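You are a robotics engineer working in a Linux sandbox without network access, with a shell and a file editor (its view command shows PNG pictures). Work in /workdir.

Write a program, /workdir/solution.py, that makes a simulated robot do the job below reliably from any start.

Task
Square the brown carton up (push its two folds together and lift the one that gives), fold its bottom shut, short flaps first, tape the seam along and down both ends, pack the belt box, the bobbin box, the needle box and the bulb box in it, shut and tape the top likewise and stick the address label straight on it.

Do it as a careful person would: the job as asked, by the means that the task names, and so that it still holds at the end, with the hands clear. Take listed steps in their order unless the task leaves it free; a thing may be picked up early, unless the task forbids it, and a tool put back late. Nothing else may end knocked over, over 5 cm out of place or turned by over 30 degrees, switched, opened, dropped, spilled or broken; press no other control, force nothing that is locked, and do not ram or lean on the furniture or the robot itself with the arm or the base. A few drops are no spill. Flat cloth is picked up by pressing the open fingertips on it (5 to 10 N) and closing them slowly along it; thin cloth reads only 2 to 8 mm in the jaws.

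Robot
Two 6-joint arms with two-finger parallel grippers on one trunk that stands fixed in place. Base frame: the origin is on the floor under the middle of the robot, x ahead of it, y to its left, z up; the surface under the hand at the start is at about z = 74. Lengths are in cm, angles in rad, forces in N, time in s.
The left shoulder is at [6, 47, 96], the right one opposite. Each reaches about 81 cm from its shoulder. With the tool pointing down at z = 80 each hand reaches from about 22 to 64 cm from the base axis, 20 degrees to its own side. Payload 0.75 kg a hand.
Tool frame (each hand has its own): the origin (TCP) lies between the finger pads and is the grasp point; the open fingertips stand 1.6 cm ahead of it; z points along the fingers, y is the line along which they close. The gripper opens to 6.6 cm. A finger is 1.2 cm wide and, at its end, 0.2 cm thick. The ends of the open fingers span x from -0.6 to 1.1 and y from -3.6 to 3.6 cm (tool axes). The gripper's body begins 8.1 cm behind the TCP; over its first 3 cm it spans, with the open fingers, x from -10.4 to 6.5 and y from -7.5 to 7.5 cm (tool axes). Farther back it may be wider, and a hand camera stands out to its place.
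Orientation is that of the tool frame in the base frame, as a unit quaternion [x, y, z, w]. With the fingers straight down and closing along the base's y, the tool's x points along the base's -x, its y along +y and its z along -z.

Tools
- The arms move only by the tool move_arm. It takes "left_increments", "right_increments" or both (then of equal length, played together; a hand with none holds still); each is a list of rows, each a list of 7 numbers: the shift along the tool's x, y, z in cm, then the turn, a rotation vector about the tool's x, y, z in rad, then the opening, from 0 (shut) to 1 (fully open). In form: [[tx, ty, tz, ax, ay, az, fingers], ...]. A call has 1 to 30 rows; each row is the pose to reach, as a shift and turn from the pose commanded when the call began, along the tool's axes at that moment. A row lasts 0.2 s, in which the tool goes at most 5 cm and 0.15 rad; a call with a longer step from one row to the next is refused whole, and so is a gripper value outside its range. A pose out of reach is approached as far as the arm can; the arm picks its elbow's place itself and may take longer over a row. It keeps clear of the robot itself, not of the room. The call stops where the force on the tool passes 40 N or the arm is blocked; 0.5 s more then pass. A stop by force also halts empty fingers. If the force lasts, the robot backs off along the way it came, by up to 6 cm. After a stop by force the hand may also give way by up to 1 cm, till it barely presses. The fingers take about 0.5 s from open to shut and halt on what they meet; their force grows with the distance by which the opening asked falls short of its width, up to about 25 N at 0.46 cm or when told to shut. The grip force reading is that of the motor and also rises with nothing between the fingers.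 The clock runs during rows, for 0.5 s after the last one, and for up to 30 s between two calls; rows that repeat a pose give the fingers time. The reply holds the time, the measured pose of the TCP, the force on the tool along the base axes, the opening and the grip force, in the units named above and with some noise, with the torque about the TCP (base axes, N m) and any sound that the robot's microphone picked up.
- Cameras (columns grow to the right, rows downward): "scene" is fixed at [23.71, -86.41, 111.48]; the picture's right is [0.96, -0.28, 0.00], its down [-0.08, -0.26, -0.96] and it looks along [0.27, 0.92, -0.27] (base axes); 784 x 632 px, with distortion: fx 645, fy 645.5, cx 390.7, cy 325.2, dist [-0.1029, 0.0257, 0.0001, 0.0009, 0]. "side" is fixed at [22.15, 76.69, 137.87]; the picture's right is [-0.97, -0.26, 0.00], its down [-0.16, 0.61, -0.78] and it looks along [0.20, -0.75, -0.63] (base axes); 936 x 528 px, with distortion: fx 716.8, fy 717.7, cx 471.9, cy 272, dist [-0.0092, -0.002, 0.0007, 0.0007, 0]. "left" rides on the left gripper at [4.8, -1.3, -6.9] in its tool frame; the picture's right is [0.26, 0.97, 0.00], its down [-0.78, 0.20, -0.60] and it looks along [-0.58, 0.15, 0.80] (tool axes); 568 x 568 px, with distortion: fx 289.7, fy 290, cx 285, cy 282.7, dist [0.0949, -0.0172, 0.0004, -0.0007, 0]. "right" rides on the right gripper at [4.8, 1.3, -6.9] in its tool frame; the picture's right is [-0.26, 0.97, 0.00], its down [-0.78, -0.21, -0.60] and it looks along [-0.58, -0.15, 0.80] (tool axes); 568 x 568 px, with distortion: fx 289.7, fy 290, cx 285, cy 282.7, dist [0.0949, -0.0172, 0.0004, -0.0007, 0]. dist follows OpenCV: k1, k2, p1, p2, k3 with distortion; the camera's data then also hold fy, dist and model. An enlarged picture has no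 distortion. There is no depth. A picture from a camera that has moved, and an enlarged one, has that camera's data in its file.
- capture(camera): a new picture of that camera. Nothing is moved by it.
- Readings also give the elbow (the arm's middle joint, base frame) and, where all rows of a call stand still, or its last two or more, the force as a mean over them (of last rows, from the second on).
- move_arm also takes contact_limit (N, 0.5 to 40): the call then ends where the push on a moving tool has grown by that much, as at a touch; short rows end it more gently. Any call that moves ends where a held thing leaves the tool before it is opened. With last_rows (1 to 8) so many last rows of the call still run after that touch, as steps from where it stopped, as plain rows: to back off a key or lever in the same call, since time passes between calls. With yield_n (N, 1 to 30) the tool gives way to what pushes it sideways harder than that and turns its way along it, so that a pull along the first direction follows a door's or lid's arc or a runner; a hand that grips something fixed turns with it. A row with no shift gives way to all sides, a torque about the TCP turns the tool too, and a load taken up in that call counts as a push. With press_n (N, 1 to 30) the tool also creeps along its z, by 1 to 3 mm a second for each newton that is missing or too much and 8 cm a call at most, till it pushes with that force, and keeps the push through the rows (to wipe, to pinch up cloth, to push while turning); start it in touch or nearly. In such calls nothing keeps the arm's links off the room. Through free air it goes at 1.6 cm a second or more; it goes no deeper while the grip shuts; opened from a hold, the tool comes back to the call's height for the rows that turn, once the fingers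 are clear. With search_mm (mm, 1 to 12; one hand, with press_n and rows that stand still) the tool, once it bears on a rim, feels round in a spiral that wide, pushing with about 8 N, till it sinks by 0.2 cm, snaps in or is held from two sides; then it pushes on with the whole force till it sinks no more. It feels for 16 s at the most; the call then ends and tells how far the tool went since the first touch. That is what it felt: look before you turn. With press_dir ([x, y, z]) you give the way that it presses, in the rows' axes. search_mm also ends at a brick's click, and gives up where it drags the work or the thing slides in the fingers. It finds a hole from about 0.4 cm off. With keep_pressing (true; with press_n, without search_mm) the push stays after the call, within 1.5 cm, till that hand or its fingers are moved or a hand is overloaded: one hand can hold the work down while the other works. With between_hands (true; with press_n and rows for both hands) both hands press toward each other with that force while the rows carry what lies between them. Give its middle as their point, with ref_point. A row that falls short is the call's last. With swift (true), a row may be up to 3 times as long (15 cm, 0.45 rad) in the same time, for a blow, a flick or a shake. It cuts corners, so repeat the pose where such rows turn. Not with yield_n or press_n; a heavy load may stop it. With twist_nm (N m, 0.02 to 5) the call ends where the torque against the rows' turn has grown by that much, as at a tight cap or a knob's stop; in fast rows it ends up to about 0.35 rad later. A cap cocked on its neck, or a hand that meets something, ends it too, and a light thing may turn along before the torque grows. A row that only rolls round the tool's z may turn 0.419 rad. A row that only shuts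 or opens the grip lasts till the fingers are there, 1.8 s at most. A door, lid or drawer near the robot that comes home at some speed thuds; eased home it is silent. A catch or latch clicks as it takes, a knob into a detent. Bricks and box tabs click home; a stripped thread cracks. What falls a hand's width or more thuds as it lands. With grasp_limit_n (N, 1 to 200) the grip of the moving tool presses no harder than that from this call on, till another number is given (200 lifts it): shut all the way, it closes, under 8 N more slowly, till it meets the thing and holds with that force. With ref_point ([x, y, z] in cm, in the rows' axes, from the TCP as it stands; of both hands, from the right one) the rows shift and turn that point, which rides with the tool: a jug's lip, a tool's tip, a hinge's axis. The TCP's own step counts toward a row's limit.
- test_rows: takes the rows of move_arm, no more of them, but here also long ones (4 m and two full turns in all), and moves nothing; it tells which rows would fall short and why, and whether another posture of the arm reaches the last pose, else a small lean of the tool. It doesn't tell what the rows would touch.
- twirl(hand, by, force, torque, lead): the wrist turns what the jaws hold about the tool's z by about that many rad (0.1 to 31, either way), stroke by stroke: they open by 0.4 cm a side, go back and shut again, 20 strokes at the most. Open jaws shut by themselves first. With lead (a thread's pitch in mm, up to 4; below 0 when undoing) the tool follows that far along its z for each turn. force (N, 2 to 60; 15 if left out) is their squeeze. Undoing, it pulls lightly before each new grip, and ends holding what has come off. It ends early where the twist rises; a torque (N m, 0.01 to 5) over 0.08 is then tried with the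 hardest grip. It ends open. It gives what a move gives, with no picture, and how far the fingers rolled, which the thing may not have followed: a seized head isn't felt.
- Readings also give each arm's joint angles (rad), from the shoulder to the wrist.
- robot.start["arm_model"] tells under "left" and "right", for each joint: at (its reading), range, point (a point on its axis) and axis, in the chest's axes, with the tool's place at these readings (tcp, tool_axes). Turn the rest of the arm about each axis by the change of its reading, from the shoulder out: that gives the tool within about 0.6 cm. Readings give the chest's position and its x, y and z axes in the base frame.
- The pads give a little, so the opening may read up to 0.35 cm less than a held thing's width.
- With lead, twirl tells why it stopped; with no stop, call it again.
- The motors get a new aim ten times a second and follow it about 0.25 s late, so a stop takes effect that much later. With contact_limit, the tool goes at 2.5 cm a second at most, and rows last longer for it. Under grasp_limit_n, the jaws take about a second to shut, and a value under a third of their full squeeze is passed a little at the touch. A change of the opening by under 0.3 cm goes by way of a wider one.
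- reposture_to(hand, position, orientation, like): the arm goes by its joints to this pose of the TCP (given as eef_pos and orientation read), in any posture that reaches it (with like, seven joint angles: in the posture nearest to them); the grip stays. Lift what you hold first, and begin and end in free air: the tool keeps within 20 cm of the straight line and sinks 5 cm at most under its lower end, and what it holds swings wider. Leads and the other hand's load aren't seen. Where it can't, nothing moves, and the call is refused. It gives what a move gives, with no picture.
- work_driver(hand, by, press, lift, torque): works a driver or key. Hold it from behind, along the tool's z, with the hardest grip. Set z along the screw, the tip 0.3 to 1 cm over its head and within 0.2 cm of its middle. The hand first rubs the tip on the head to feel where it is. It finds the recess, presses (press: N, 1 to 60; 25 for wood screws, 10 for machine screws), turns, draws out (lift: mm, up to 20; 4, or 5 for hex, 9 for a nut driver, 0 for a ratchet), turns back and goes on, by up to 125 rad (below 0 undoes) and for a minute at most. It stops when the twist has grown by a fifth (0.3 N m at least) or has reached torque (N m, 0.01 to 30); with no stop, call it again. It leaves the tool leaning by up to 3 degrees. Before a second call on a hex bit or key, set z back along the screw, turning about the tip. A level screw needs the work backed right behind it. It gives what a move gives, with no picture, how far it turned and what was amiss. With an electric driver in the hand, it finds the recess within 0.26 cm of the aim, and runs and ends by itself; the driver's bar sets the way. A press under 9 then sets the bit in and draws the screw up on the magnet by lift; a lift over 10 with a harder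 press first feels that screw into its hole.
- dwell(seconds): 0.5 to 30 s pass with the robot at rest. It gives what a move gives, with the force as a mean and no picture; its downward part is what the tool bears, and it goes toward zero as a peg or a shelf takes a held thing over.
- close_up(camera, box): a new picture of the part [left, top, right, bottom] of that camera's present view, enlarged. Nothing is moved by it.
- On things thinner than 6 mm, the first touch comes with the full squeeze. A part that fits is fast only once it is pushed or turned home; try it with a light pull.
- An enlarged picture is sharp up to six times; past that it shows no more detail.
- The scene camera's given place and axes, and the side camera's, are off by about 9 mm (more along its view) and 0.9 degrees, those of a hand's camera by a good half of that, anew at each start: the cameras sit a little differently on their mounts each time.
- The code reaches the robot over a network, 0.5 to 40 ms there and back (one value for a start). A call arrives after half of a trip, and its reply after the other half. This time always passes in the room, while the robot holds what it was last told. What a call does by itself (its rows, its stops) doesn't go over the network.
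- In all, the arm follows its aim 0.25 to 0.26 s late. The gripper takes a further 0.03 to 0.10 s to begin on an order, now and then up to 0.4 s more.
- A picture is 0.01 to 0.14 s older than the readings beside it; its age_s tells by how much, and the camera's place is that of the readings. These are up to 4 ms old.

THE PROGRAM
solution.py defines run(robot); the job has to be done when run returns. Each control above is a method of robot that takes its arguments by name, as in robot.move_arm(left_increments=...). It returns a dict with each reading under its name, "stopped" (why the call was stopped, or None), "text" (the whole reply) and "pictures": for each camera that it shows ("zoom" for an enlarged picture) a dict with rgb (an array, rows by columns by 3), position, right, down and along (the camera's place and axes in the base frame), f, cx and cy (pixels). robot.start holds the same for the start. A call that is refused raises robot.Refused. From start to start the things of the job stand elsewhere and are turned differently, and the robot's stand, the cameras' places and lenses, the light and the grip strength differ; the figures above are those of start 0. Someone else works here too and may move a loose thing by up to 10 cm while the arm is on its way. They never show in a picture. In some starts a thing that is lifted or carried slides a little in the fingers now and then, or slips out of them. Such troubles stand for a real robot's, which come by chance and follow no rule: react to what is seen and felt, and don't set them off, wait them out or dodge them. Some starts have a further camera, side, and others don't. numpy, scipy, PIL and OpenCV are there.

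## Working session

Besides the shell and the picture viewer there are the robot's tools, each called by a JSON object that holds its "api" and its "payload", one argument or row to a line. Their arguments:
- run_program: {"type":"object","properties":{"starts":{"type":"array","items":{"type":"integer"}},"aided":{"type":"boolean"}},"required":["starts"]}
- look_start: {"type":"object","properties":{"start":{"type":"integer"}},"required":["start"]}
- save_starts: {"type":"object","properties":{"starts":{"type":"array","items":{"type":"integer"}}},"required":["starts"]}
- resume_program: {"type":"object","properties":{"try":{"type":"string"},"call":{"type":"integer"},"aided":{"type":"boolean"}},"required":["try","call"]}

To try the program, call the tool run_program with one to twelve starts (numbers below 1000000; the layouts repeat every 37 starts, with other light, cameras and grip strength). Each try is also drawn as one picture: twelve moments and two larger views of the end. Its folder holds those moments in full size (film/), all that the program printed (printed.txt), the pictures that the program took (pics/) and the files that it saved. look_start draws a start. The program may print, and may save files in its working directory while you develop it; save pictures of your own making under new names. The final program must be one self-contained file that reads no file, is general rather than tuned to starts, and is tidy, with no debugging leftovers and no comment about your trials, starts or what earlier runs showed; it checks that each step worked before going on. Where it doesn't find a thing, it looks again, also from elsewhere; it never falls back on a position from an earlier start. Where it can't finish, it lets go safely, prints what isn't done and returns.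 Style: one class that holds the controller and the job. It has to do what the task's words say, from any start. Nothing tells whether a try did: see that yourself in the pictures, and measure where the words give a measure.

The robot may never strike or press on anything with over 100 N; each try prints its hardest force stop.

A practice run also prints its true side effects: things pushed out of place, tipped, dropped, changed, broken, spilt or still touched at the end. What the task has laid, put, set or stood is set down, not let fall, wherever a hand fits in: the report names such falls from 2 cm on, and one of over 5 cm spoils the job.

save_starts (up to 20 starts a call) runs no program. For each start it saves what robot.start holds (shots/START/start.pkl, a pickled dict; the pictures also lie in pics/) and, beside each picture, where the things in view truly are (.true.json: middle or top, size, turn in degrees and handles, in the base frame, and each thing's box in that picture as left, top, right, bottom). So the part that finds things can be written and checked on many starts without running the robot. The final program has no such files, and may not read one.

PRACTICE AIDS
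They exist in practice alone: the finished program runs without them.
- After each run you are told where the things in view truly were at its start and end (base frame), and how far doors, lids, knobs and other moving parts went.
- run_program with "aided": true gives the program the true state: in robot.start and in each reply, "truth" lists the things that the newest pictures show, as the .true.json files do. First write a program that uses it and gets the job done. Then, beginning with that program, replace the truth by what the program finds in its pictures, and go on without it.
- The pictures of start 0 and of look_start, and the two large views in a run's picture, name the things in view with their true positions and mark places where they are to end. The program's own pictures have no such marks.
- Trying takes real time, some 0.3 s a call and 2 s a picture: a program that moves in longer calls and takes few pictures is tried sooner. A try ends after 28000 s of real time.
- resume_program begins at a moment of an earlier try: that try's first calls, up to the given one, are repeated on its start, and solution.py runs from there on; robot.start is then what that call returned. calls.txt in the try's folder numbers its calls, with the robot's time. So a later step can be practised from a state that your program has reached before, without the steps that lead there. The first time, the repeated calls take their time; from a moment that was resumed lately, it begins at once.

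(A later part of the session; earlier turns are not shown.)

```bash
cd /workdir && sed -n 420,800p lib/job.py
```

```text
        self.note("carton", frame(x[:2], x[2]), shape(*x[3:]))
        self.say("standing", x)
        return self.carton()

    def tipping_grips(self, h, L, skew):
        """The roomiest ways to pinch the lying carton's upper flap, as numbers for on_upper_flap."""
        solids = self.around(L, lying_carton(skew))
        grips = [(skew, u, -OWN[h] * azimuth, roll, pitch)
                 for azimuth in (15, 25, 35, 45, 55, 65) for pitch in (8, 16, 24) for u in (0, -3, 3) for roll in (OWN[h], -OWN[h])]
        rooms = [min(self.rate(h, [L @ lying(skew) @ on_upper_flap(*grip, depth) for depth in (-1.5, 2.7)], touch=("carton",), opening=0.6, solids=solids), 1.2)
                 for grip in grips]
        return [grips[i] for i in np.argsort(np.negative(rooms), kind="stable")[:24] if rooms[i] > -0.9]

    def tipping_way(self, h, L, K, skew, grips):
        """A hand pinches the lying carton's upper flap and tips the carton up into the pose K."""
        parts, way = carton_parts(skew=skew), []
        for s, lift in zip((0, 0.17, 0.33, 0.5, 0.67, 0.83, 1, 1), (0, 1, 2.5, 3.5, 3.5, 2.8, 1.8, -0.3)):
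            T = blend(L @ lying(skew), K @ pose(np.zeros(3), rot(X * np.pi)), s)
            way.append(inv(L) @ shift(T, Z * (TABLE + lift - corners(placed(T, parts))[..., 2].min())))
        ways = ([shift(way[0] @ on_upper_flap(*grip, pitch, -1.5), Z * z) for z in (5, 0)]
                + [T @ on_upper_flap(*grip, pitch - k * (pitch > 8), 2.7) for k, T in enumerate(way)] + [way[-1] @ on_upper_flap(*grip, pitch - 7, -1.8)]
                for *grip, pitch in grips)
        return self.pick_way(h, L, ways, 1.0, ignore=("arm", "carton"), opening=0.6)

    def stand_up(self):
        """Tips the opened carton onto its top flaps."""
        if self.bound_for is not None:
            with suppress(Stuck):
                return self.find_standing(self.bound_for, self.places["carton"][3] + 5, 10)
            self.find_lying(leeway=(12, 12, 30, 10, 0.01))
        x = self.places["carton"]
        L, skew = frame(x[:2], x[2]), x[3]
        grips = {h: self.tipping_grips(h, L, skew) for h in HANDS}
        places = nearby([39, (L @ lying(skew))[1, 3], 90], np.arange(-2, 5, 2), np.arange(-4, 9, 3), np.arange(-20, 21, 10))
        (K, h), room = self.best([(shift(K, Z * UPSIDE_DOWN), h) for K in places for h in HANDS],
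                                 lambda o: self.room_for(placed(o[0], standing_carton(skew))) - 0.5,
                                 lambda o: min(self.bend_way(h, o[0], skew)[1] for h in HANDS),
                                 lambda o: self.tipping_way(o[1], L, o[0], skew, grips[o[1]])[1], enough=0.9)
        self.say("stand at", K[:2, 3], heading(K), h, room)
        self.park(HANDS[h == LEFT])
        L, ways = self.line_up(L, lambda h, L: self.tipping_way(h, L, K, skew, grips[h]), self.find_lying, {h: 0.6})
        way = list(L @ np.array(ways[h]))
        self.move(**{h: way[:2]}, speed=5)
        self.creep(h, blend(way[1], way[2], 0.25), way[2])
        self.move(grip={h: 0}, hold=2, grasp_limit_n=200)
        self.mark("pinch")
        self.lift("carton", BOARD, **{h: way[2:-1]})
        self.bound_for = K
        self.move(**{h: way[3:-1]}, turn=0.5)
        self.mark("stood")
        self.release(**{h: 0.6})
        self.move(**{h: way[-1]})
        self.find_standing(K, skew=skew + 5, doubt=10)

    def bend_grips(self, h, K, skew, slant, roll, lift=0):
        """A pinch on a long flap, near the corner that is sharp at first."""
        s, f = OWN[h], rad(skew)
        return K @ tip([s * (6.3 + 7.5 * np.cos(f)), s * (7.5 * np.sin(f) + BOARD / 2), -LEDGE - 3.2 + lift],
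                       axes(-Z - X * s * np.tan(rad(slant)), Y * roll))

    def bend_way(self, h, K, skew, goal=None):
        """From above the flap down to it, and on till the carton is bent far past square at the goal."""
        goal = K if goal is None else goal
        path = [(K, skew, 4.5), (K, skew, 0)] + [(blend(K, goal, s), skew + (BENT - skew) * s, 0) for s in (0.2, 0.4, 0.6, 0.8, 1) if goal is not K]
        ways = [[inv(K) @ self.bend_grips(h, T, f, slant, roll, lift) for T, f, lift in path]
                for slant in (25, 33, 40) for roll in (-OWN[h], OWN[h])]
        return self.pick_way(h, K, ways, ignore=("arm", "carton"), opening=0.5)

    def square_up(self):
        """Pinches both long flaps and pushes the folds on, far past square, so that the carton springs back to square."""
        for attempt in range(4):
            K, skew = self.carton(), self.places["carton"][3]
            if skew > 85:
                return
            goal, room = self.best([shift(T, Z * self.level) for T in nearby([38, -3, 70], np.arange(-3, 7, 3), np.arange(-18, 13, 3), np.arange(-20, 41, 10))],
                                   lambda T: min(self.room_for(placed(blend(K, T, s), standing_carton(skew + (BENT - skew) * s))) for s in (0.5, 1)) - 0.5,
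                                   *[lambda T, h=h: self.slide_way(h, T, T)[1] for h in HANDS],
                                   *[lambda T, h=h: self.bend_way(h, K, skew, T)[1] for h in HANDS], enough=1.2)
            self.say("bend at", goal[:2, 3], heading(goal), room)
            K, ways = self.line_up(K, lambda h, K: self.bend_way(h, K, skew, goal), lambda: self.find_standing(skew=skew, doubt=4), {LEFT: 0.55, RIGHT: 0.55})
            ways = {h: list(K @ np.array(way)) for h, way in ways.items()}
            self.move(**{h: ways[h][:2] for h in HANDS}, speed=6)
            self.move(grip={LEFT: 0, RIGHT: 0}, hold=2, grasp_limit_n=200)
            self.mark("pinched")
            self.lift("carton", BOARD, **{h: ways[h][1:] for h in HANDS})
            tips = {h: [apply(T, [0, 0, TIP]) for T in ways[h][1:]] for h in HANDS}
            toward = [unit(a - b) for a, b in zip(tips[LEFT], tips[RIGHT])]
            pushes = {h: [self.push(h, T, -OWN[h] * u * force) for T, u, force in zip(ways[h][1:], toward, (0, 2, 3.5, 5, 7, 10))] for h in HANDS}
            self.move(**{h: pushes[h][1:] for h in HANDS}, speed=5, hold=2)
            self.mark("bent")
            self.say("tips apart", self.tips_apart(), np.linalg.norm(tips[LEFT][-1] - tips[RIGHT][-1]))
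            self.call("dwell", seconds=20)
            grips = {h: inv(self.bend_grips(h, goal, BENT, 0, 1)) @ ways[h][-1] for h in HANDS}
            back = {h: [self.bend_grips(h, goal, f, 0, 1) @ grips[h] for f in (120, 105, 90)] for h in HANDS}
            self.move(**back, speed=6, hold=1)
            self.release(left=0.55, right=0.55)
            self.move(**{h: shift(back[h][-1], Z * 5) for h in HANDS})
            self.find_standing(goal, skew=88, doubt=8)
            self.mark("square")
        raise Stuck("the carton does not stay square")

    def slide_way(self, h, K, goal, lifted=True):
        """A pinch on a short flap, from above it to where the carton is set down."""
        s, steps = OWN[h], [(0, 4.5), (0, 0), *[(share, 0.8 * lifted) for share in np.linspace(0, 1, 5)], (1, -0.2), (1, 4.5)]
        ways = [[inv(K) @ shift(blend(K, goal, share), Z * z) @ tip([s * HALF[SHORT], 0, HINGE[SHORT] + 4.5], axes(-Z + Y * s * np.tan(rad(slant)), X * roll))
                 for share, z in steps] for slant in (10, 22, 35, 0, -12) for roll in (-s, s)]
        return self.pick_way(h, K, ways, ignore=("arm", "carton"), opening=0.55)

    def slide(self, goal):
        """Takes the open carton by its short flaps and carries it just over the table; where only one hand reaches, that drags it."""
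        for attempt in range(7):
            K = self.carton()
            if span(K, goal, 1.3, 0.08) < 1:
                return
            hands = [h for h in HANDS if self.slide_way(h, K, K)[1] > -1] or HANDS
            shares = (1, 0.7, 0.5, 0.3) if len(hands) == 2 else (0.4, 0.2)
            stop = self.best([blend(K, goal, share) for share in shares], *[lambda T, h=h: self.slide_way(h, K, T)[1] for h in hands], enough=0.6)[0]
            K, ways = self.line_up(K, lambda h, K: self.slide_way(h, K, stop, len(hands) - 1), self.find_standing, dict.fromkeys(hands, 0.55))
            ways = {h: list(K @ np.array(way)) for h, way in ways.items()}
            self.move(**{h: ways[h][:2] for h in hands}, speed=6)
            self.move(grip=dict.fromkeys(hands, 0), hold=2, grasp_limit_n=200)
            self.lift("carton", BOARD, **{h: ways[h][1:-1] for h in hands})
            self.move(**{h: ways[h][2:-1] for h in hands}, speed=7, turn=0.45, hold=1)
            self.mark("carried")
            self.release(**dict.fromkeys(hands, 0.55))
            self.move(**{h: ways[h][-1] for h in hands})
            self.find_standing(stop)
        raise Stuck("the carton does not get to its place")

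    # ---- shutting and taping

    def short_way(self, h, K):
        ways = [[shift(on_short_flap(h, 0, slant, 1.8), Z * z) for z in (2.8, 0)] + [on_short_flap(h, a, slant) for a in SHORT_STEPS]
                for slant in (9, 13, 17)]
        return self.pick_way(h, K, ways, ignore=("arm", "carton"), opening=0)

    def long_way(self, h, K):
        start = self.upper[LONG]
        way = [on_long_flap(h, K, start, gap) for gap in (4, 2)] + [on_long_flap(h, K, a) for a in np.linspace(start, 90, 8)]
        return self.pick_way(h, K, [list(inv(K) @ np.array(way))], ignore=("arm", "carton"), opening=0)

    def tape_room(self, K, turns=(0,)):
        """The hands' room for taping, with the carton turned by each of some angles."""
        ways = [[K @ frame((0, 0), turn) @ gun_at(*at) @ inv(GUN_HELD) for at in TAPE_WAY] for turn in turns]
        return min(*[self.rate(RIGHT, way, ("arm", "carton", "gun"), opening=0.3, load=gun_spheres(GUN_HELD)) for way in ways],
                   self.rate(LEFT, [beside_seam(K, 3), beside_seam(K)], ("arm", "carton"), opening=0))

    def work_place(self):
        """Where the hands can shut and tape the carton; the empty one turns a little while its flaps are folded."""
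        K, parts, closed = self.carton(), standing_carton(90, self.upper, self.feet), standing_carton(90, (90, 90), 90)
        places = [shift(T, Z * self.level) for T in nearby([37.5, -11, 147], np.arange(-4.5, 8, 1.5), np.arange(-4.5, 17, 1.5), np.arange(-15, 22, 3))]
        goal, room = self.best(places, lambda T: self.tape_room(T, (0,) if self.feet else (-7, 2)),
                               lambda T: self.label_grip(T, self.around(T, closed))[1] + 0.3 if self.feet else np.inf,
                               *[lambda T, h=h, way=way: way(h, T)[1] for h in HANDS for way in (self.short_way, self.long_way)],
                               lambda T: self.hold_way(LEFT, T)[1], lambda T: min(self.room_for(placed(blend(K, T, s), parts)) for s in (0.5, 1)),
                               *[lambda T, h=h: self.slide_way(h, T, T)[1] for h in HANDS], enough=1.3)
        self.say("work at", goal[:2, 3], heading(goal), room)
        return goal

    def to_work(self):
        self.slide(self.work_place())

    def fold(self, K, kind, ways, angles, force):
        """Both hands shut their fingers and follow their ways, pushing two flaps through these angles."""
        self.move(**{h: K @ ways[h][0] for h in HANDS}, grip={LEFT: 0, RIGHT: 0}, hold=1)
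        pushes = {h: [self.push(h, K @ T, -(K @ flap(kind, OWN[h] * (1 - 2 * kind), a))[:3, 1] * np.interp(a, [angles[0], 40 + angles[0] / 2, angles[-1]], [0, 2, force]))
                      for T, a in zip(ways[h][2:], angles)] for h in HANDS}
        self.move(**{h: [K @ ways[h][1]] + pushes[h] for h in HANDS}, speed=6, hold=1)
        short = max(self.tip_at(h)[2] - apply(K @ ways[h][-1], Z * TIP)[2] for h in HANDS)
        self.say("fold short by", short)
        return short < 1.6

    def fold_short_flaps(self):
        """Presses both short flaps deep into the carton and holds them there, so that they spring back to level."""
        K, ways = self.line_up(self.carton(), self.short_way, self.find_standing, {LEFT: 0.7, RIGHT: 0.7})
        if not self.fold(K, SHORT, ways, SHORT_STEPS, 3.5):
            raise Stuck("they do not go down")
        self.mark("short 155")
        self.call("dwell", seconds=20)
        self.move(**{h: [shift(K @ ways[h][i], Z * z) for i, z in ((-2, 0), (-3, 0.3), (-5, 0.8), (-7, 1), (-8, 6))] for h in HANDS})
        self.expect_flaps(90, self.upper[LONG])
        self.mark("short free")

    def fold_long_flaps(self):
        """Shuts both long flaps and holds them, so that they spring back to a low roof only."""
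        K, ways = self.line_up(self.carton(), self.long_way, self.find_standing, {LEFT: 0.7, RIGHT: 0.7})
        if not self.fold(K, LONG, ways, np.linspace(self.upper[LONG], 90, 8), 7):
            raise Stuck("they do not go down")
        self.mark("long 90")
        self.call("dwell", seconds=20)
        self.move(**{h: [on_long_flap(h, K, a, gap) for a, gap in ((90, 0.3), (70, 0.5), (50, 1), (45, 3))] for h in HANDS})
        self.expect_flaps(90, ROOF)
        self.mark("long free")
        self.move(grip={LEFT: 0.7, RIGHT: 0.7}, hold=1)
        if self.tape_room(self.find_standing()) < -1:
            self.carry(self.work_place())

    def gun_way(self, h, G):
        """From above the handle down to it; the hand is turned a little where its wrist would be at its stop."""
        ways = [[shift(GUN_GRIP, Z * z) @ pose(np.zeros(3), rot(Z * rad(turn))) for z in (9, 0, 21)] for turn in (0, 2, -2, 4, -4, 6, -6, 8, -8)]
        return self.best(ways, lambda way: self.rate(h, G @ np.array(way), ("arm", "gun", "table"), opening=0.8), enough=0.2)

    def take_gun(self):
        """Lifts the gun by its handle; it swings down in the jaws till the handle's end rests against the palm."""
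        x = self.places["tape gun"]
        G, ways = self.line_up(frame(x[:2], x[2], GUN_HEIGHT), self.gun_way,
                               lambda: self.find_gun([self.look(RIGHT)], self.places["tape gun"], (12, 12, 30)), {RIGHT: 0.8})
        P = G @ self.gun_way(RIGHT, G)[0][1]
        if self.gun_home is None or span(G, self.gun_home, 3.5, 0.25) > 1:
            self.gun_home = G
        self.move(right=[shift(P, Z * 6), shift(P, Z * 2.5)])
        self.creep(RIGHT, shift(P, Z * 1.2), P)
        self.move(grip={RIGHT: 0}, hold=3, grasp_limit_n=200)
        self.mark("gun grip")
        self.lift("tape gun", GUN_WIDTH, right=[P])
        self.way_back, self.gun_out, self.held = {}, True, GUN_HELD
        self.forget("gun")
        self.move(right=shift(P, Z * 21), speed=6, hold=4)
        self.load[RIGHT] = gun_spheres(self.held)
        self.mark("gun up")
        if not self.has_gun():
            raise Stuck("it slipped from the jaws")

    def has_gun(self):
        return self.gun_out and self.gap(RIGHT) > GUN_WIDTH - 0.8

    def hold_way(self, h, K):
        ways = [[astride(np.eye(4), height, pitch, turn) for height in (7, 0)] for turn in (0, -8, 8) for pitch in (52, 58)]
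        return self.pick_way(h, K, ways, ignore=("arm", "carton"), opening=1)

    def hold_flaps(self):
        """Presses both long flaps down with the open left fingers."""
        K, ways = self.line_up(self.carton(), self.hold_way, self.find_standing, {LEFT: 1.0})
        above, down = K @ np.array(ways[LEFT])
        self.move(left=[above] + [self.push(LEFT, blend(above, down, s), -force * Z) for s, force in ((0.55, 1), (1, 10), (1, 16))], speed=5, hold=2)
        self.expect_flaps(90, 90)
        self.mark("held")
        self.say("held at", self.tip_at(LEFT)[2] - self.level - TOP)
        if self.tip_at(LEFT)[2] > self.level + TOP + 1.6:
            raise Stuck("the flaps do not go down")

    def sight_gun(self):
        """Measures with the left camera how the gun sits in the right jaws."""
        view = self.look(LEFT)
        view["pose"] = inv(self.at(RIGHT)) @ view["pose"]

        def held(x):
            return pose(x[:3], rot(rad(x[3:]))) @ GUN_HELD

        x, tally = fit_outline([view, dict(view, colour="red", part=1)], lambda x: placed(held(x), GUN_BODY), np.zeros(6),
                               [0.6, 0.1, 0.6, 2, 8, 2], "red or orange", reaches=(40, 24, 14, 8, 5, 4))
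        self.held = held(x)
        self.load[RIGHT] = gun_spheres(self.held)
        self.say("gun", x, tally.tolist())

    def roll(self, K, *steps, speed=4):
        """Leads the roller through steps of place, height, the gun's angle, and the push along the seam and down.
        Tells how far the roller would be from the last place if the gun had not given in the jaws."""
        way, roller = [], ROLLER + PRY * self.pried
        for along, height, angle, ahead, down in (np.r_[step, 0, 0][:5] for step in steps):
            G = K @ gun_at(along, height, angle) @ pose(ROLLER - roller)
            T = self.within_reach(RIGHT, G @ inv(self.held), apply(G, roller))
            way.append(self.push(RIGHT, T, K[:3, 0] * ahead - Z * down, apply(self.held, roller)))
        self.move(right=way, speed=speed, turn=0.4)
        miss = apply(inv(K) @ self.at(RIGHT) @ self.held, roller) - [along, 0, TOP + height]
        if np.linalg.norm(miss) > 4.5 or abs(self.gap(RIGHT) - GUN_WIDTH) > 0.5:
            raise Stuck("the gun has shifted in the jaws")
        return miss

    def feel_wall(self, K, step):
        """Presses the roller on an end wall till the handle gives no more."""
        for attempt in range(3):
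            give = -self.roll(K, step)[0] / (gun_at(*step[:3])[0, :3] @ PRY)
            self.pried = np.clip(self.pried + give, -3.6, 3.6)
            self.say("pried", self.pried)
            if abs(give) < 0.6:
                return

    def lay(self, K, rips, approach, stroke, retreat, sides=(0, -0.9, 0.9, -1.7, 1.7)):
        """Rolls a stretch of tape on; where the roll is not heard to unwind, it goes over it again a little to one side."""
        self.heard = []
        for side in sides:
            T = K @ pose(Y * side)
            self.roll(T, *approach, speed=7)
            self.settle(RIGHT)
            self.mark("approach")
            if abs(stroke[0][0]) > END:
                self.feel_wall(T, stroke[0])
                self.mark("felt")
            self.roll(T, *stroke)
            self.mark("stroke")
            if self.heard.count("rip") >= rips or side == sides[-1]:
                return T if "rip" in self.heard else K
            self.say("no rips at", side, stroke[0])
            self.roll(T, *retreat)

    def tape(self):
        """Rolls the tape up the far end, along the seam and down the near end, and cuts it."""
        K, wall, top = self.carton(), END + ROLLER_RADIUS, ROLLER_RADIUS
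        G = K @ gun_at(-15, 2.5, -10)
        self.travel(RIGHT, self.within_reach(RIGHT, G @ inv(self.held), apply(G, ROLLER)), pace=0.6, margin=1)
        self.sight_gun()
        self.pried = 0.0
        T = self.lay(K, 1, [(-15.3, 0, -15), (-14.8, -5.3, -20)], [(-wall, height, -20, 4.2) for height in (-5.3, -5.8, -0.6)], [(-14.8, -0.6, -20)])
        self.roll(T, (-wall - 0.3, -0.2, -20), (-wall - 0.3, top + 1.5, -12))
        self.pried *= 0.3
        T = self.lay(T, 2, [(-9.9, top + 1.5, 0)], [(-9.9, top, 0, 0, 8), (-2.5, top, 6, 1, 8), (-2.5, top, 6, 0, 8)],
                     [(-2.5, top + 1.5, 6)]) @ pose(-Y * 0.5)
        self.move(left=shift(self.goal(LEFT), Z * 7))
        self.travel(LEFT, beside_seam(K, 3), opening=0, margin=1)
        self.move(left=self.push(LEFT, beside_seam(K), -12 * Z), speed=5)
        self.pried = 0.0
        self.roll(T, (2, top, 11, 1, 10), (9.8, top, 16, 1, 10))
        self.mark("at 10")
        self.roll(T, (11.8, top, 45, 1, 6), (wall, top + 0.3, 48), (wall + 1.2, top, 55))
        self.lay(T, 2, [(wall + 1.2, -1.2, 57)], [(wall, -1.2, 57, -4.2), (wall, -0.8, 57, -4.2), (wall, -6.6, 57, -4.2, 1)], [(wall + 1.2, -6, 57)],
                 (-0.5, -1.3, 0.3, -2))
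        self.cut(K)
        self.move(left=shift(self.goal(LEFT), Z * 7))

    def cut(self, K):
        """Tips the gun back and draws it away from the near end till the tape is heard to snap."""
        self.heard, self.pried, wall = [], 0.0, END + ROLLER_RADIUS
        self.roll(K, (wall, -6, 50), (wall + 2, -6.5, 30), (18, -5, 22), speed=6)
        for at in ((19, 1, 15), (19, 5, 10), (22, 5, 10)):
            if "snap" not in self.heard:
                self.roll(K, at, speed=6)
        self.mark("cut")

    def lowering_way(self, G):
        """The way that sets the gun's head down and lowers the handle, which swings back in the jaws, till the gun lies at G."""
        R, pad = (G @ GUN_GRIP)[:3, :3], np.array([0, 0, 1.0])
        sag = np.arcsin(-(R @ self.held[:3, 0])[2])
        grips = [apply(turn_about(G, apply(G, GUN_NOSE), G[:3, 1] * a) @ inv(self.held), pad) for a in np.linspace(sag, 0, 6)]
        arc = [pose(np.maximum(p - R @ pad, [-99, -99, TABLE + TIP + 0.6]), R) for p in grips]
        return [shift(arc[0], Z * 4), *arc, shift(arc[-1], Z * 10)]

    def return_gun(self):
        """Puts the gun back as near to its place as the arm can."""
        if not self.has_gun():
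            return
        places = [self.gun_home @ T for T in nearby([-1, 0, 0], (-1.5, 0, 1.5), (-1.5, 0, 1.5), np.arange(-15, 16, 3))]
        G = self.best(places, lambda G: self.rate(RIGHT, self.lowering_way(G), ("arm", "gun", "table"), opening=0.8, load=np.zeros((0, 4))), enough=0.3)[0]
        way = self.lowering_way(G)
        self.travel(RIGHT, way[0], pace=0.6, margin=1)
        self.settle(RIGHT)
        self.mark("over its place")
        self.move(right=way[1:-1], speed=5, hold=1)
        self.mark("laid")
        self.release(right=0.8)
        self.gun_out = False
        self.move(right=way[-1])
        self.find_gun([self.look(RIGHT)], np.r_[G[:2, 3], heading(G)], (6, 6, 20))

    def check_tape(self):
        """Looks at both ends and along the seam: everywhere the colour must differ from that of the board beside it."""
        def blueness(view, F, along, across):
            uv = project(view, apply(F, np.array(grid(along + np.linspace(-0.5, 0.5, 5), across, (0,)))[:, :3]))
            red, _, blue = view["rgb"][tuple(uv[sample(view["hidden"], uv, 1, 0) == 0].round().astype(int).T[::-1])].T
            return np.median(blue / (red + 1.0)) if len(red) > 10 else np.nan

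        self.park(LEFT)
        K = self.find_standing()
        faces = [(h, K @ pose([OWN[h] * END, 0, TOP - 2.7], axes(X * OWN[h], Y)), (-1.3, 1.3)) for h in (RIGHT, LEFT)]
        for h, F, bare in faces + [(LEFT, K @ pose(Z * TOP), np.linspace(-9.7, 9.7, 7))]:
            views = []
            while len(bare):
                if len(views) == 3:
                    self.say("bare", h, F[2, 2].round(), np.array(bare))
                    raise Stuck("a stretch of the seam is bare")
                views.append(self.look_from(h, apply(F, [np.mean(bare), 0, 0]), 29, views, F[:3, 2]))
                bare = [spot for spot in bare if not abs(blueness(views[-1], F, spot, np.linspace(-1.3, 1.3, 6))
                                                         - blueness(views[-1], F, spot, np.r_[-6:-3.9:0.5, 4:6.1:0.5])) > 0.08]

    # ---- turning over and packing

    def carrying_way(self, K, goal):
        """The poses of the carton's middle on its way just over the table, each with the angle by which it has turned over."""
        start, end = (shift(T, Z * (CLASP - T[2, 3])) for T in (K, goal))
        return [(T, 0) for T in (start, *(shift(blend(start, end, s), Z * 1.8) for s in np.linspace(0, 1, 5)), shift(end, -Z * 0.3))]
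```

```bash
cd /workdir && sed -n 800,1110p lib/job.py
```

```text
    def turning_way(self, K, goal, height, sense, lag=0):
        """The like from upside down to upright."""
        start, end = (shift(T, Z * (CLASP - T[2, 3])) for T in (K, goal))
        high = frame([np.clip(goal[0, 3], 35.5, 40), goal[1, 3]], 180, height)
        steps = ([(start, 0)] + [(blend(shift(start, Z * 3), high, s), 0) for s in (0, 0.33, 0.67)] + [(high, a) for a in range(0, 180, 15)]
                 + [(T, 180 + lag) for T in (high, blend(high, shift(end, Z * 3), 0.5), shift(end, Z * 3), shift(end, -Z * 0.3))])
        return [(T @ pose(np.zeros(3), rot(Y * rad(a * sense))), a) for T, a in steps]

    def clasp_slant(self, h, steps, slants=(0, 12, 24, 34)):
        """The slant at which a hand has most room from beside a long wall to it and along with the carton, and that room."""
        def way(slant):
            return [on_wall(h, T, a, slant, gap) for (T, a), gap in [(steps[0], 2.5), *((step, 0) for step in steps), (steps[-1], 2.5)]]

        return self.best(slants, lambda slant: self.rate(h, way(slant), ("arm", "carton"), opening=float(h == LEFT)), enough=1.2)

    def clasped_parts(self):
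        return placed(pose(Z * (self.level - CLASP)), standing_carton(90, self.upper, self.feet))

    def clasp_ratings(self, steps):
        """How to rate an option for which steps(option) gives the clasped carton's poses."""
        parts = self.clasped_parts()
        return (*[lambda option, h=h: self.clasp_slant(h, steps(option))[1] for h in HANDS],
                lambda option: min(self.room_for(placed(T, parts)) for T, _ in steps(option)[1:]) - 0.5)

    def clasp(self, steps):
        """Takes the carton between the open left and the shut right fingers; steps(K) gives its way from K on."""
        def choose(h, K):
            way = steps(K)
            slant, room = self.clasp_slant(h, way)
            return [inv(K) @ on_wall(h, *way[0], slant, 2.5)], room

        K = self.line_up(self.carton(), choose, self.find_standing, {LEFT: 1.0, RIGHT: 0.0})[0]
        way = steps(K)
        self.slants = {h: self.clasp_slant(h, way)[0] for h in HANDS}
        for force in (0, 8):
            self.bear(way[:1], force)
        self.mark("clasped")
        return K, way

    def bear(self, steps, force):
        """Leads the clasped carton on, with the hands pressing toward each other."""
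        self.move(**{h: [self.push(h, on_wall(h, T, a, self.slants[h]), T[:3, 1] * OWN[h] * force) for T, a in steps] for h in HANDS}, hold=1)

    def unclasp(self, way, goal):
        for force in (7, 0):
            self.bear(way[-1:], force)
        self.mark("down")
        self.move(**{h: [shift(on_wall(h, *way[-1], self.slants[h], 2.5), Z * z) for z in (0, 3)] for h in HANDS})
        self.find_standing(goal)

    def carry(self, goal):
        """Moves the carton when its short flaps cannot be pinched any more."""
        way = self.clasp(lambda K: self.carrying_way(K, goal))[1]
        self.bear(way[1:-1], 14 if self.feet else 9)
        self.unclasp(way, goal)

    def packing_place(self, places=None):
        """Where the left hand can reach both the boxes and the inside of the upright carton, and its room there."""
        places = places or [shift(T, Z * UPRIGHT) for T in nearby([36, -2, 185], np.arange(-6, 5, 2), np.arange(-10, 11, 2), np.arange(-20, 31, 10))]
        spread, grips = standing_carton(90, (0, SPREAD), 90), {name: self.box_grips(name) for name in BOXES}
        goal, room = self.best(places, lambda K: self.room_for(placed(K, spread)) - 0.5,
                               *[lambda K, name=name: self.box_ways(name, K, grips[name], spread)[1] + 0.55 for name in BOXES],
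                               *[lambda K, h=h: min(self.slide_way(h, K, K)[1], self.spread_way(h, K)[1]) for h in HANDS], enough=1.0)
        self.say("pack at", goal[:2, 3], heading(goal), room)
        return goal, room

    def sight_turn(self, T):
        """By how many degrees the clasped carton is turned past the pose T."""
        view, parts = self.look("scene"), self.clasped_parts()
        fits = [fit_outline([view], lambda x: placed(T @ pose(x[:3], rot(rad(x[3:]))), parts), [0, 0, 0, 0, angle, 0], [1, 1, 1, 4, 20, 4], "brown")
                for angle in (0, -30, 30, -60, 60)]
        x, tally = max(fits, key=lambda fit: fit[1][0] @ [2, -1])
        self.say("turn", x, tally)
        return x[4]

    def turn_over(self):
        """Brings the carton to where the hands have room, lifts it between them and turns it upright."""
        ends = [self.packing_place()[0], *(frame(xy, 180, UPRIGHT) for xy in ((36, -2), (37, -6), (37, 2)))]
        turns = [(end, height, sense) for end in ends for height in (91, 94) for sense in (1, -1)]

        def plan(K):
            return self.best(turns, *self.clasp_ratings(lambda turn: self.turning_way(K, *turn)), enough=0.9)

        K = self.carton()
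        if plan(K)[1] < 0.7:
            places = [shift(T, Z * self.level) for T in nearby([36.5, -6, 168], np.arange(-3, 4, 1.5), np.arange(-6, 7, 3), np.arange(-16, 17, 8))]
            goal, room = self.best(places, *self.clasp_ratings(lambda T: self.carrying_way(K, T)), lambda T: plan(T @ frame((0, 0), -5))[1], enough=0.9)
            self.say("carry to", goal[:2, 3], heading(goal), room)
            self.carry(goal)
        K, way = self.clasp(lambda K: self.turning_way(K, *plan(K)[0]))
        (goal, height, sense), room = plan(K)
        self.say("turn", goal[:2, 3], height, sense, room, self.slants)
        self.bear(way[1:5], 9)
        self.bear(way[4:-3], 14)
        self.mark("turned")
        lag, upright = 0, way[-4][0]
        for attempt in range(2):
            behind = -sense * self.sight_turn(upright)
            if abs(behind) < 12:
                break
            ways = {more: self.turning_way(K, goal, height, sense, more) for more in lag + behind * np.array([1, 0.7, 0.4, 0])}
            lag = self.best(ways, lambda more: self.clasp_slant(LEFT, ways[more][-4:], [self.slants[LEFT]])[1], enough=0.3)[0]
            way = ways[lag]
            self.bear(way[-4:-3], 14)
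            self.mark("caught up")
        self.bear(way[-3:-1], 14)
        self.level, self.feet, self.upper = UPRIGHT, 90, (0, 0)
        self.unclasp(way, goal)

    def in_frame(self, T, way, room):
        return list(inv(T) @ np.array(way)), room

    def spread_way(self, h, K):
        steps = [(25, 4), (25, 0), (0, 0), (-25, 0), (-50, 0), (-75, 0), (-45, 0), (-15, 0), (-10, 6)]
        ways = [[tip(apply(flap(LONG, -OWN[h], angle), [0, -0.5, 5.5]) + Z * z, lean(90 * OWN[h] + turn, pitch)) for angle, z in steps]
                for pitch in (55, 62) for turn in (0, 15, -15)]
        return self.pick_way(h, K, ways, ignore=("arm", "carton"), opening=0)

    def spread_flaps(self):
        """Moves the carton to where it can be packed, and bends both long flaps outward to make room for the hand."""
        goal, room = self.packing_place()
        if self.packing_place([self.carton()])[1] < room - 0.5:
            self.slide(goal)
        for attempt in range(3):
            K, ways = self.line_up(self.carton(), self.spread_way, self.find_standing, {LEFT: 0.7, RIGHT: 0.7})
            ways = {h: list(K @ np.array(way)) for h, way in ways.items()}
            self.move(**{h: ways[h][0] for h in HANDS}, grip={LEFT: 0, RIGHT: 0}, hold=1)
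            self.move(**{h: ways[h][1:6] for h in HANDS}, hold=10)
            self.mark("spread")
            self.move(**{h: ways[h][6:] for h in HANDS})
            self.expect_flaps(0, SPREAD)
            self.park(RIGHT)
            self.move(grip={LEFT: 1.0})
            self.find_standing()
            if self.places["carton"][[5, 7]].max() < SPREAD + 10:
                return
        raise Stuck("the carton's flaps do not stay spread")

    def box_grips(self, name):
        """The grips that have room at a box, each with its way down to it."""
        (length, width, height), x = BOXES[name][1], self.places[name]
        B = frame(x[:2], x[2], TRAY_FLOOR + height / 2)
        grips = [tip([offset, 0, height / 2 - 1.25], lean(0, pitch)) for offset in (0, 0.8, 1.6, -0.8) for pitch in (76, 70, 64, 83, 90)]
        options = [(grip, [shift(B @ frame((0, 0), turn) @ grip, Z * z) for z in (6, 3, 0)]) for grip in grips for turn in (0, 180, 172, 188)]
        return [option for option in options if self.rate_pick(name, option[1], self.around(np.eye(4), {})) > -1.5]

    def rate_pick(self, name, way, solids):
        return self.rate(LEFT, way, ("arm", name), opening=(BOXES[name][1][1] + 1.6) / FULL_GAP, touch=("tray", "table"), solids=solids)

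    def box_ways(self, name, K, grips, carton=None):
        """A grip, the way down to a box and the way down to its slot in the carton."""
        (length, width, height), (slot, floor) = BOXES[name][1], SLOTS[name]
        solids = self.solids if carton is None else self.around(K, carton)
        seat = pose([slot, 0, floor + height / 2 - UPRIGHT], rot(-Y * rad(7) * np.sign(slot)) @ rot(Z * np.pi / 2))
        options = ((grip, pick, [K @ shift(seat @ grip, [0, side, z]) for z in np.linspace(TABLE + 19.5 - floor, 0, 7)])
                   for side in (0, 0.6, 1.2) for grip, pick in grips)
        return self.best(options, lambda o: self.rate(LEFT, o[2], ("arm", *BOXES), opening=(width + 0.8) / FULL_GAP, solids=solids),
                         lambda o: self.rate_pick(name, o[1], solids), enough=0.8)

    def pack_box(self, name):
        length, width, height = BOXES[name][1]

        def find():
            return self.find_box(name, self.glances(LEFT), self.places[name], (12, 12, 30))

        def choose(h, B):
            option, room = self.box_ways(name, self.carton(), self.box_grips(name))
            if option is None:
                raise Stuck("the hand has no room at it")
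            return self.in_frame(B, option[1], room)

        self.line_up(find(), choose, find, {LEFT: 1.0})
        (grip, pick, place), room = self.box_ways(name, self.carton(), self.box_grips(name))
        self.say(name, "room", room, self.places[name])
        self.travel(LEFT, pick[0], margin=1)
        self.move(left=pick[1], grip={LEFT: min((width + 1.6) / FULL_GAP, 1)})
        self.creep(LEFT, blend(pick[1], pick[2], 0.6), pick[2])
        self.move(grip={LEFT: 0}, hold=4, grasp_limit_n=14)
        self.mark("gripped", [LEFT])
        self.lift(name, width, left=pick[::-1])
        self.forget(name)
        self.load[LEFT] = np.c_[apply(inv(grip), np.outer((-1, 0, 1), X * (length - width) / 2)), np.full(3, width / 2 + 0.3)]
        self.move(left=pick[0])
        self.travel(LEFT, place[0], margin=1.5)
        self.confirm_carton()
        self.settle(LEFT)
        self.move(left=place[1:-1])
        self.creep(LEFT, blend(place[-2], place[-1], 0.6))
        self.move(left=self.push(LEFT, place[-1], -2 * Z), speed=3, hold=1)
        if self.gap(LEFT) < width - 0.8:
            raise Stuck("it slipped from the jaws")
        self.release(left=(width + 0.6) / FULL_GAP)
        self.move(left=place[-2::-1], speed=12)
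        self.move(grip={LEFT: 1.0})
        self.boxes("up")

    def confirm_carton(self):
        """Looks from afar whether the carton still stands where it was measured."""
        K, place, solids = self.carton(), self.places["carton"], self.solids
        if span(K, self.find_standing(hands=(RIGHT,)), 2, 0.14) > 1:
            raise Stuck("the carton has been moved")
        self.places["carton"], self.solids = place, solids

    def check_box(self, name):
        """Looks for a box's colour inside the carton."""
        K, views = self.find_standing(), [self.look(LEFT)]
        while (colour_map(views[-1], BOXES[name][0]) * silhouette(views[-1], [apply(K, CUBE * [*HALF, HINGE[SHORT]])])).sum() < 700:
            if len(views) == 3:
                raise Stuck("it is not there")
            views.append(self.look_from(LEFT, K[:3, 3], 24, views))

    # ---- the label

    def peel_way(self, L, grip, solids=None):
        """From before the label's overhang to it, and up and back with it."""
        ways = [[label_at(BITE - LABEL[0] / 2 + ahead, z, pitch) @ grip for ahead, z in ((-4, 1), (-2.2, 0), (0, 0), (0, 0.8), (-1.5, 3), (-4, 11))]
                for pitch in (32, 38, 26, 44)]
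        return self.pick_way(RIGHT, L, ways, 1.0, touch=("feeder",), opening=0.5, solids=solids)

    def label_way(self, K, grip, solids=None):
        """The way that lands the label's free end on the carton first, and then draws the fingers out from under it."""
        free = LABEL[0] - BITE
        steps = [(LABEL[0] / 2 - free * np.cos(a), free * np.sin(a) + z) for a, z in zip(rad([43, 43, 36, 24, 12, 7]), (3, 0, 0, 0, 0, 0))]
        ways = [[K @ LABEL_SPOT @ label_at(*step, pitch) @ grip for step in steps + [(-6, 1.8), (-8, 2.4), (-8, 6)]] for pitch in (32, 38, 44)]
        return self.pick_way(RIGHT, np.eye(4), ways, 1.0, touch=("carton",), opening=0.2, solids=solids, load=np.zeros((0, 4)))

    def label_grip(self, K, solids=None):
        """The grip on the label that leaves the hand most room at both the feeder and the carton, and that room."""
        L = frame(self.places["address label"][:2], self.places["address label"][2], LABEL_HEIGHT)
        grips = [tip([BITE - LABEL[0] / 2, 0, 0], lean(turn, 0, roll)) for turn in (0, 12, -12, 24, -24, 36, -36) for roll in (90, -90)]
        return self.best(grips, lambda grip: self.peel_way(L, grip, solids)[1], lambda grip: self.label_way(K, grip, solids)[1], enough=1.0)

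    def take_label(self):
        """Pinches the label's overhang and draws it off the feeder."""
        self.park(LEFT)
        x = self.places["address label"]
        above = self.look_from(RIGHT, [*x[:2], LABEL_HEIGHT])
        L = self.find_label([above, self.look("scene")], x, (12, 12, 30))
        grip = self.label_grip(self.carton())[0]
        L, ways = self.line_up(L, lambda h, L: self.peel_way(L, grip),
                               lambda: self.find_label([self.look(RIGHT), above], self.places["address label"], (12, 12, 30)), {RIGHT: 0.8})
        way = list(L @ np.array(ways[RIGHT]))
        self.say("label", self.places["address label"], grip[:3, 2])
        self.move(right=way[1], grip={RIGHT: 0.45}, speed=5)
        self.creep(RIGHT, blend(way[1], way[2], 0.6), way[2])
        self.move(right=way[3], grip={RIGHT: 0}, speed=1.5, hold=3, grasp_limit_n=200)
        self.mark("label pinched")
        self.move(right=way[4:], speed=4)
        self.held = inv(grip)
        self.load[RIGHT] = np.c_[apply(self.held, [(x, y, -1 - x / 4) for x in (-4, 0, 4.5) for y in (-2.8, 2.8)]), np.full(6, 1.5)]
        self.mark("label up")

    def sight_label(self):
        """Measures with the left camera how the label sits in the right jaws."""
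        T, views = self.at(RIGHT) @ self.held, []
        for attempt in range(3):
            views.append(self.look_from(LEFT, T[:3, 3], 26, views, T[:3, 2]))
            x, tally = fit_outline(views[-1:], lambda x: placed(T @ frame(x[:2], x[2]), hanging_label(x[3])), [0, 0, 0, 14], [0.7, 0.7, 6, 4], "white",
                                   reaches=(40, 24, 14, 8, 5, 4))
            self.say("label in hand", x, tally)
            if tally[0, 0] > max(0.65 * tally[0, 1], 20):
                self.held = self.held @ frame(x[:2], x[2])
                return
        raise Stuck("the label is not in the jaws")

    def lay_label(self):
        """Lays the label on the carton's top, along the seam; the left hand holds the carton while the right one lets go."""
        self.travel(RIGHT, self.label_way(self.carton(), inv(self.held))[0][0], margin=1.5, pace=0.5)
        self.sight_label()
        K = self.find_standing()
        self.load[RIGHT] = np.zeros((0, 4))
        way = self.label_way(K, inv(self.held))[0]
        self.move(right=way[0], speed=4)
        self.settle(RIGHT)
        self.creep(RIGHT, *way[1:6])
        self.mark("label laid")
        pin = self.best([[beside_seam(K, z, along) for z in (3, 0)] for along in (-2, -5, 1, 3)],
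                        lambda way: self.rate(LEFT, way, ("carton",), opening=0))[0]
        self.travel(LEFT, pin[0], opening=0, margin=1)
        self.move(left=self.push(LEFT, pin[1], -12 * Z), speed=5)
        self.release(right=0.18)
        self.move(right=way[6:], speed=3)
        self.mark("label free")
        self.move(left=shift(pin[0], Z * 3))
        self.park(LEFT)

    def press_label(self):
        """Finds the label on the carton and presses it on all over, with the open and with the shut fingers."""
        spot = self.carton() @ LABEL_SPOT
        views = [self.look_from(RIGHT, spot[:3, 3]), self.look("scene")]
        x = self.find("address label", RIGHT, lambda: placed(pose(Z * (spot[2, 3] - LABEL_HEIGHT)), LABEL_SHAPE), "white",
                      np.r_[spot[:2, 3], heading(spot)], (6, 6, 30), views)
        spot = frame(x[:2], x[2], spot[2, 3])
        self.say("label off by", (inv(self.find_standing() @ LABEL_SPOT) @ spot)[:2, 3], heading(inv(self.carton() @ LABEL_SPOT) @ spot))
        rows = [[tip([along, 0, 1.2], lean(turn, pitch)) for along in np.linspace(-4.6, 4.6, 5)] for pitch in (65, 55, 75, 45) for turn in (0, 180)]
        dabs = spot @ np.array(self.pick_way(RIGHT, spot, rows, touch=("carton",), opening=0.75)[0])
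        self.travel(RIGHT, shift(dabs[0], Z * 2), opening=0.75, margin=1.5)
        for opening, row in ((0.75, dabs), (0, dabs[::-1])):
            self.move(grip={RIGHT: opening}, hold=2)
            self.move(right=[P for T in row for P in (T, *(self.push(RIGHT, shift(T, -Z * 1.2), -force * Z) for force in (9, 10)), T)], speed=5)
        self.move(right=shift(dabs[0], Z * 5))
        self.park(RIGHT)
        self.mark("label stuck")

    def say(self, *words):
        print(*words)
```

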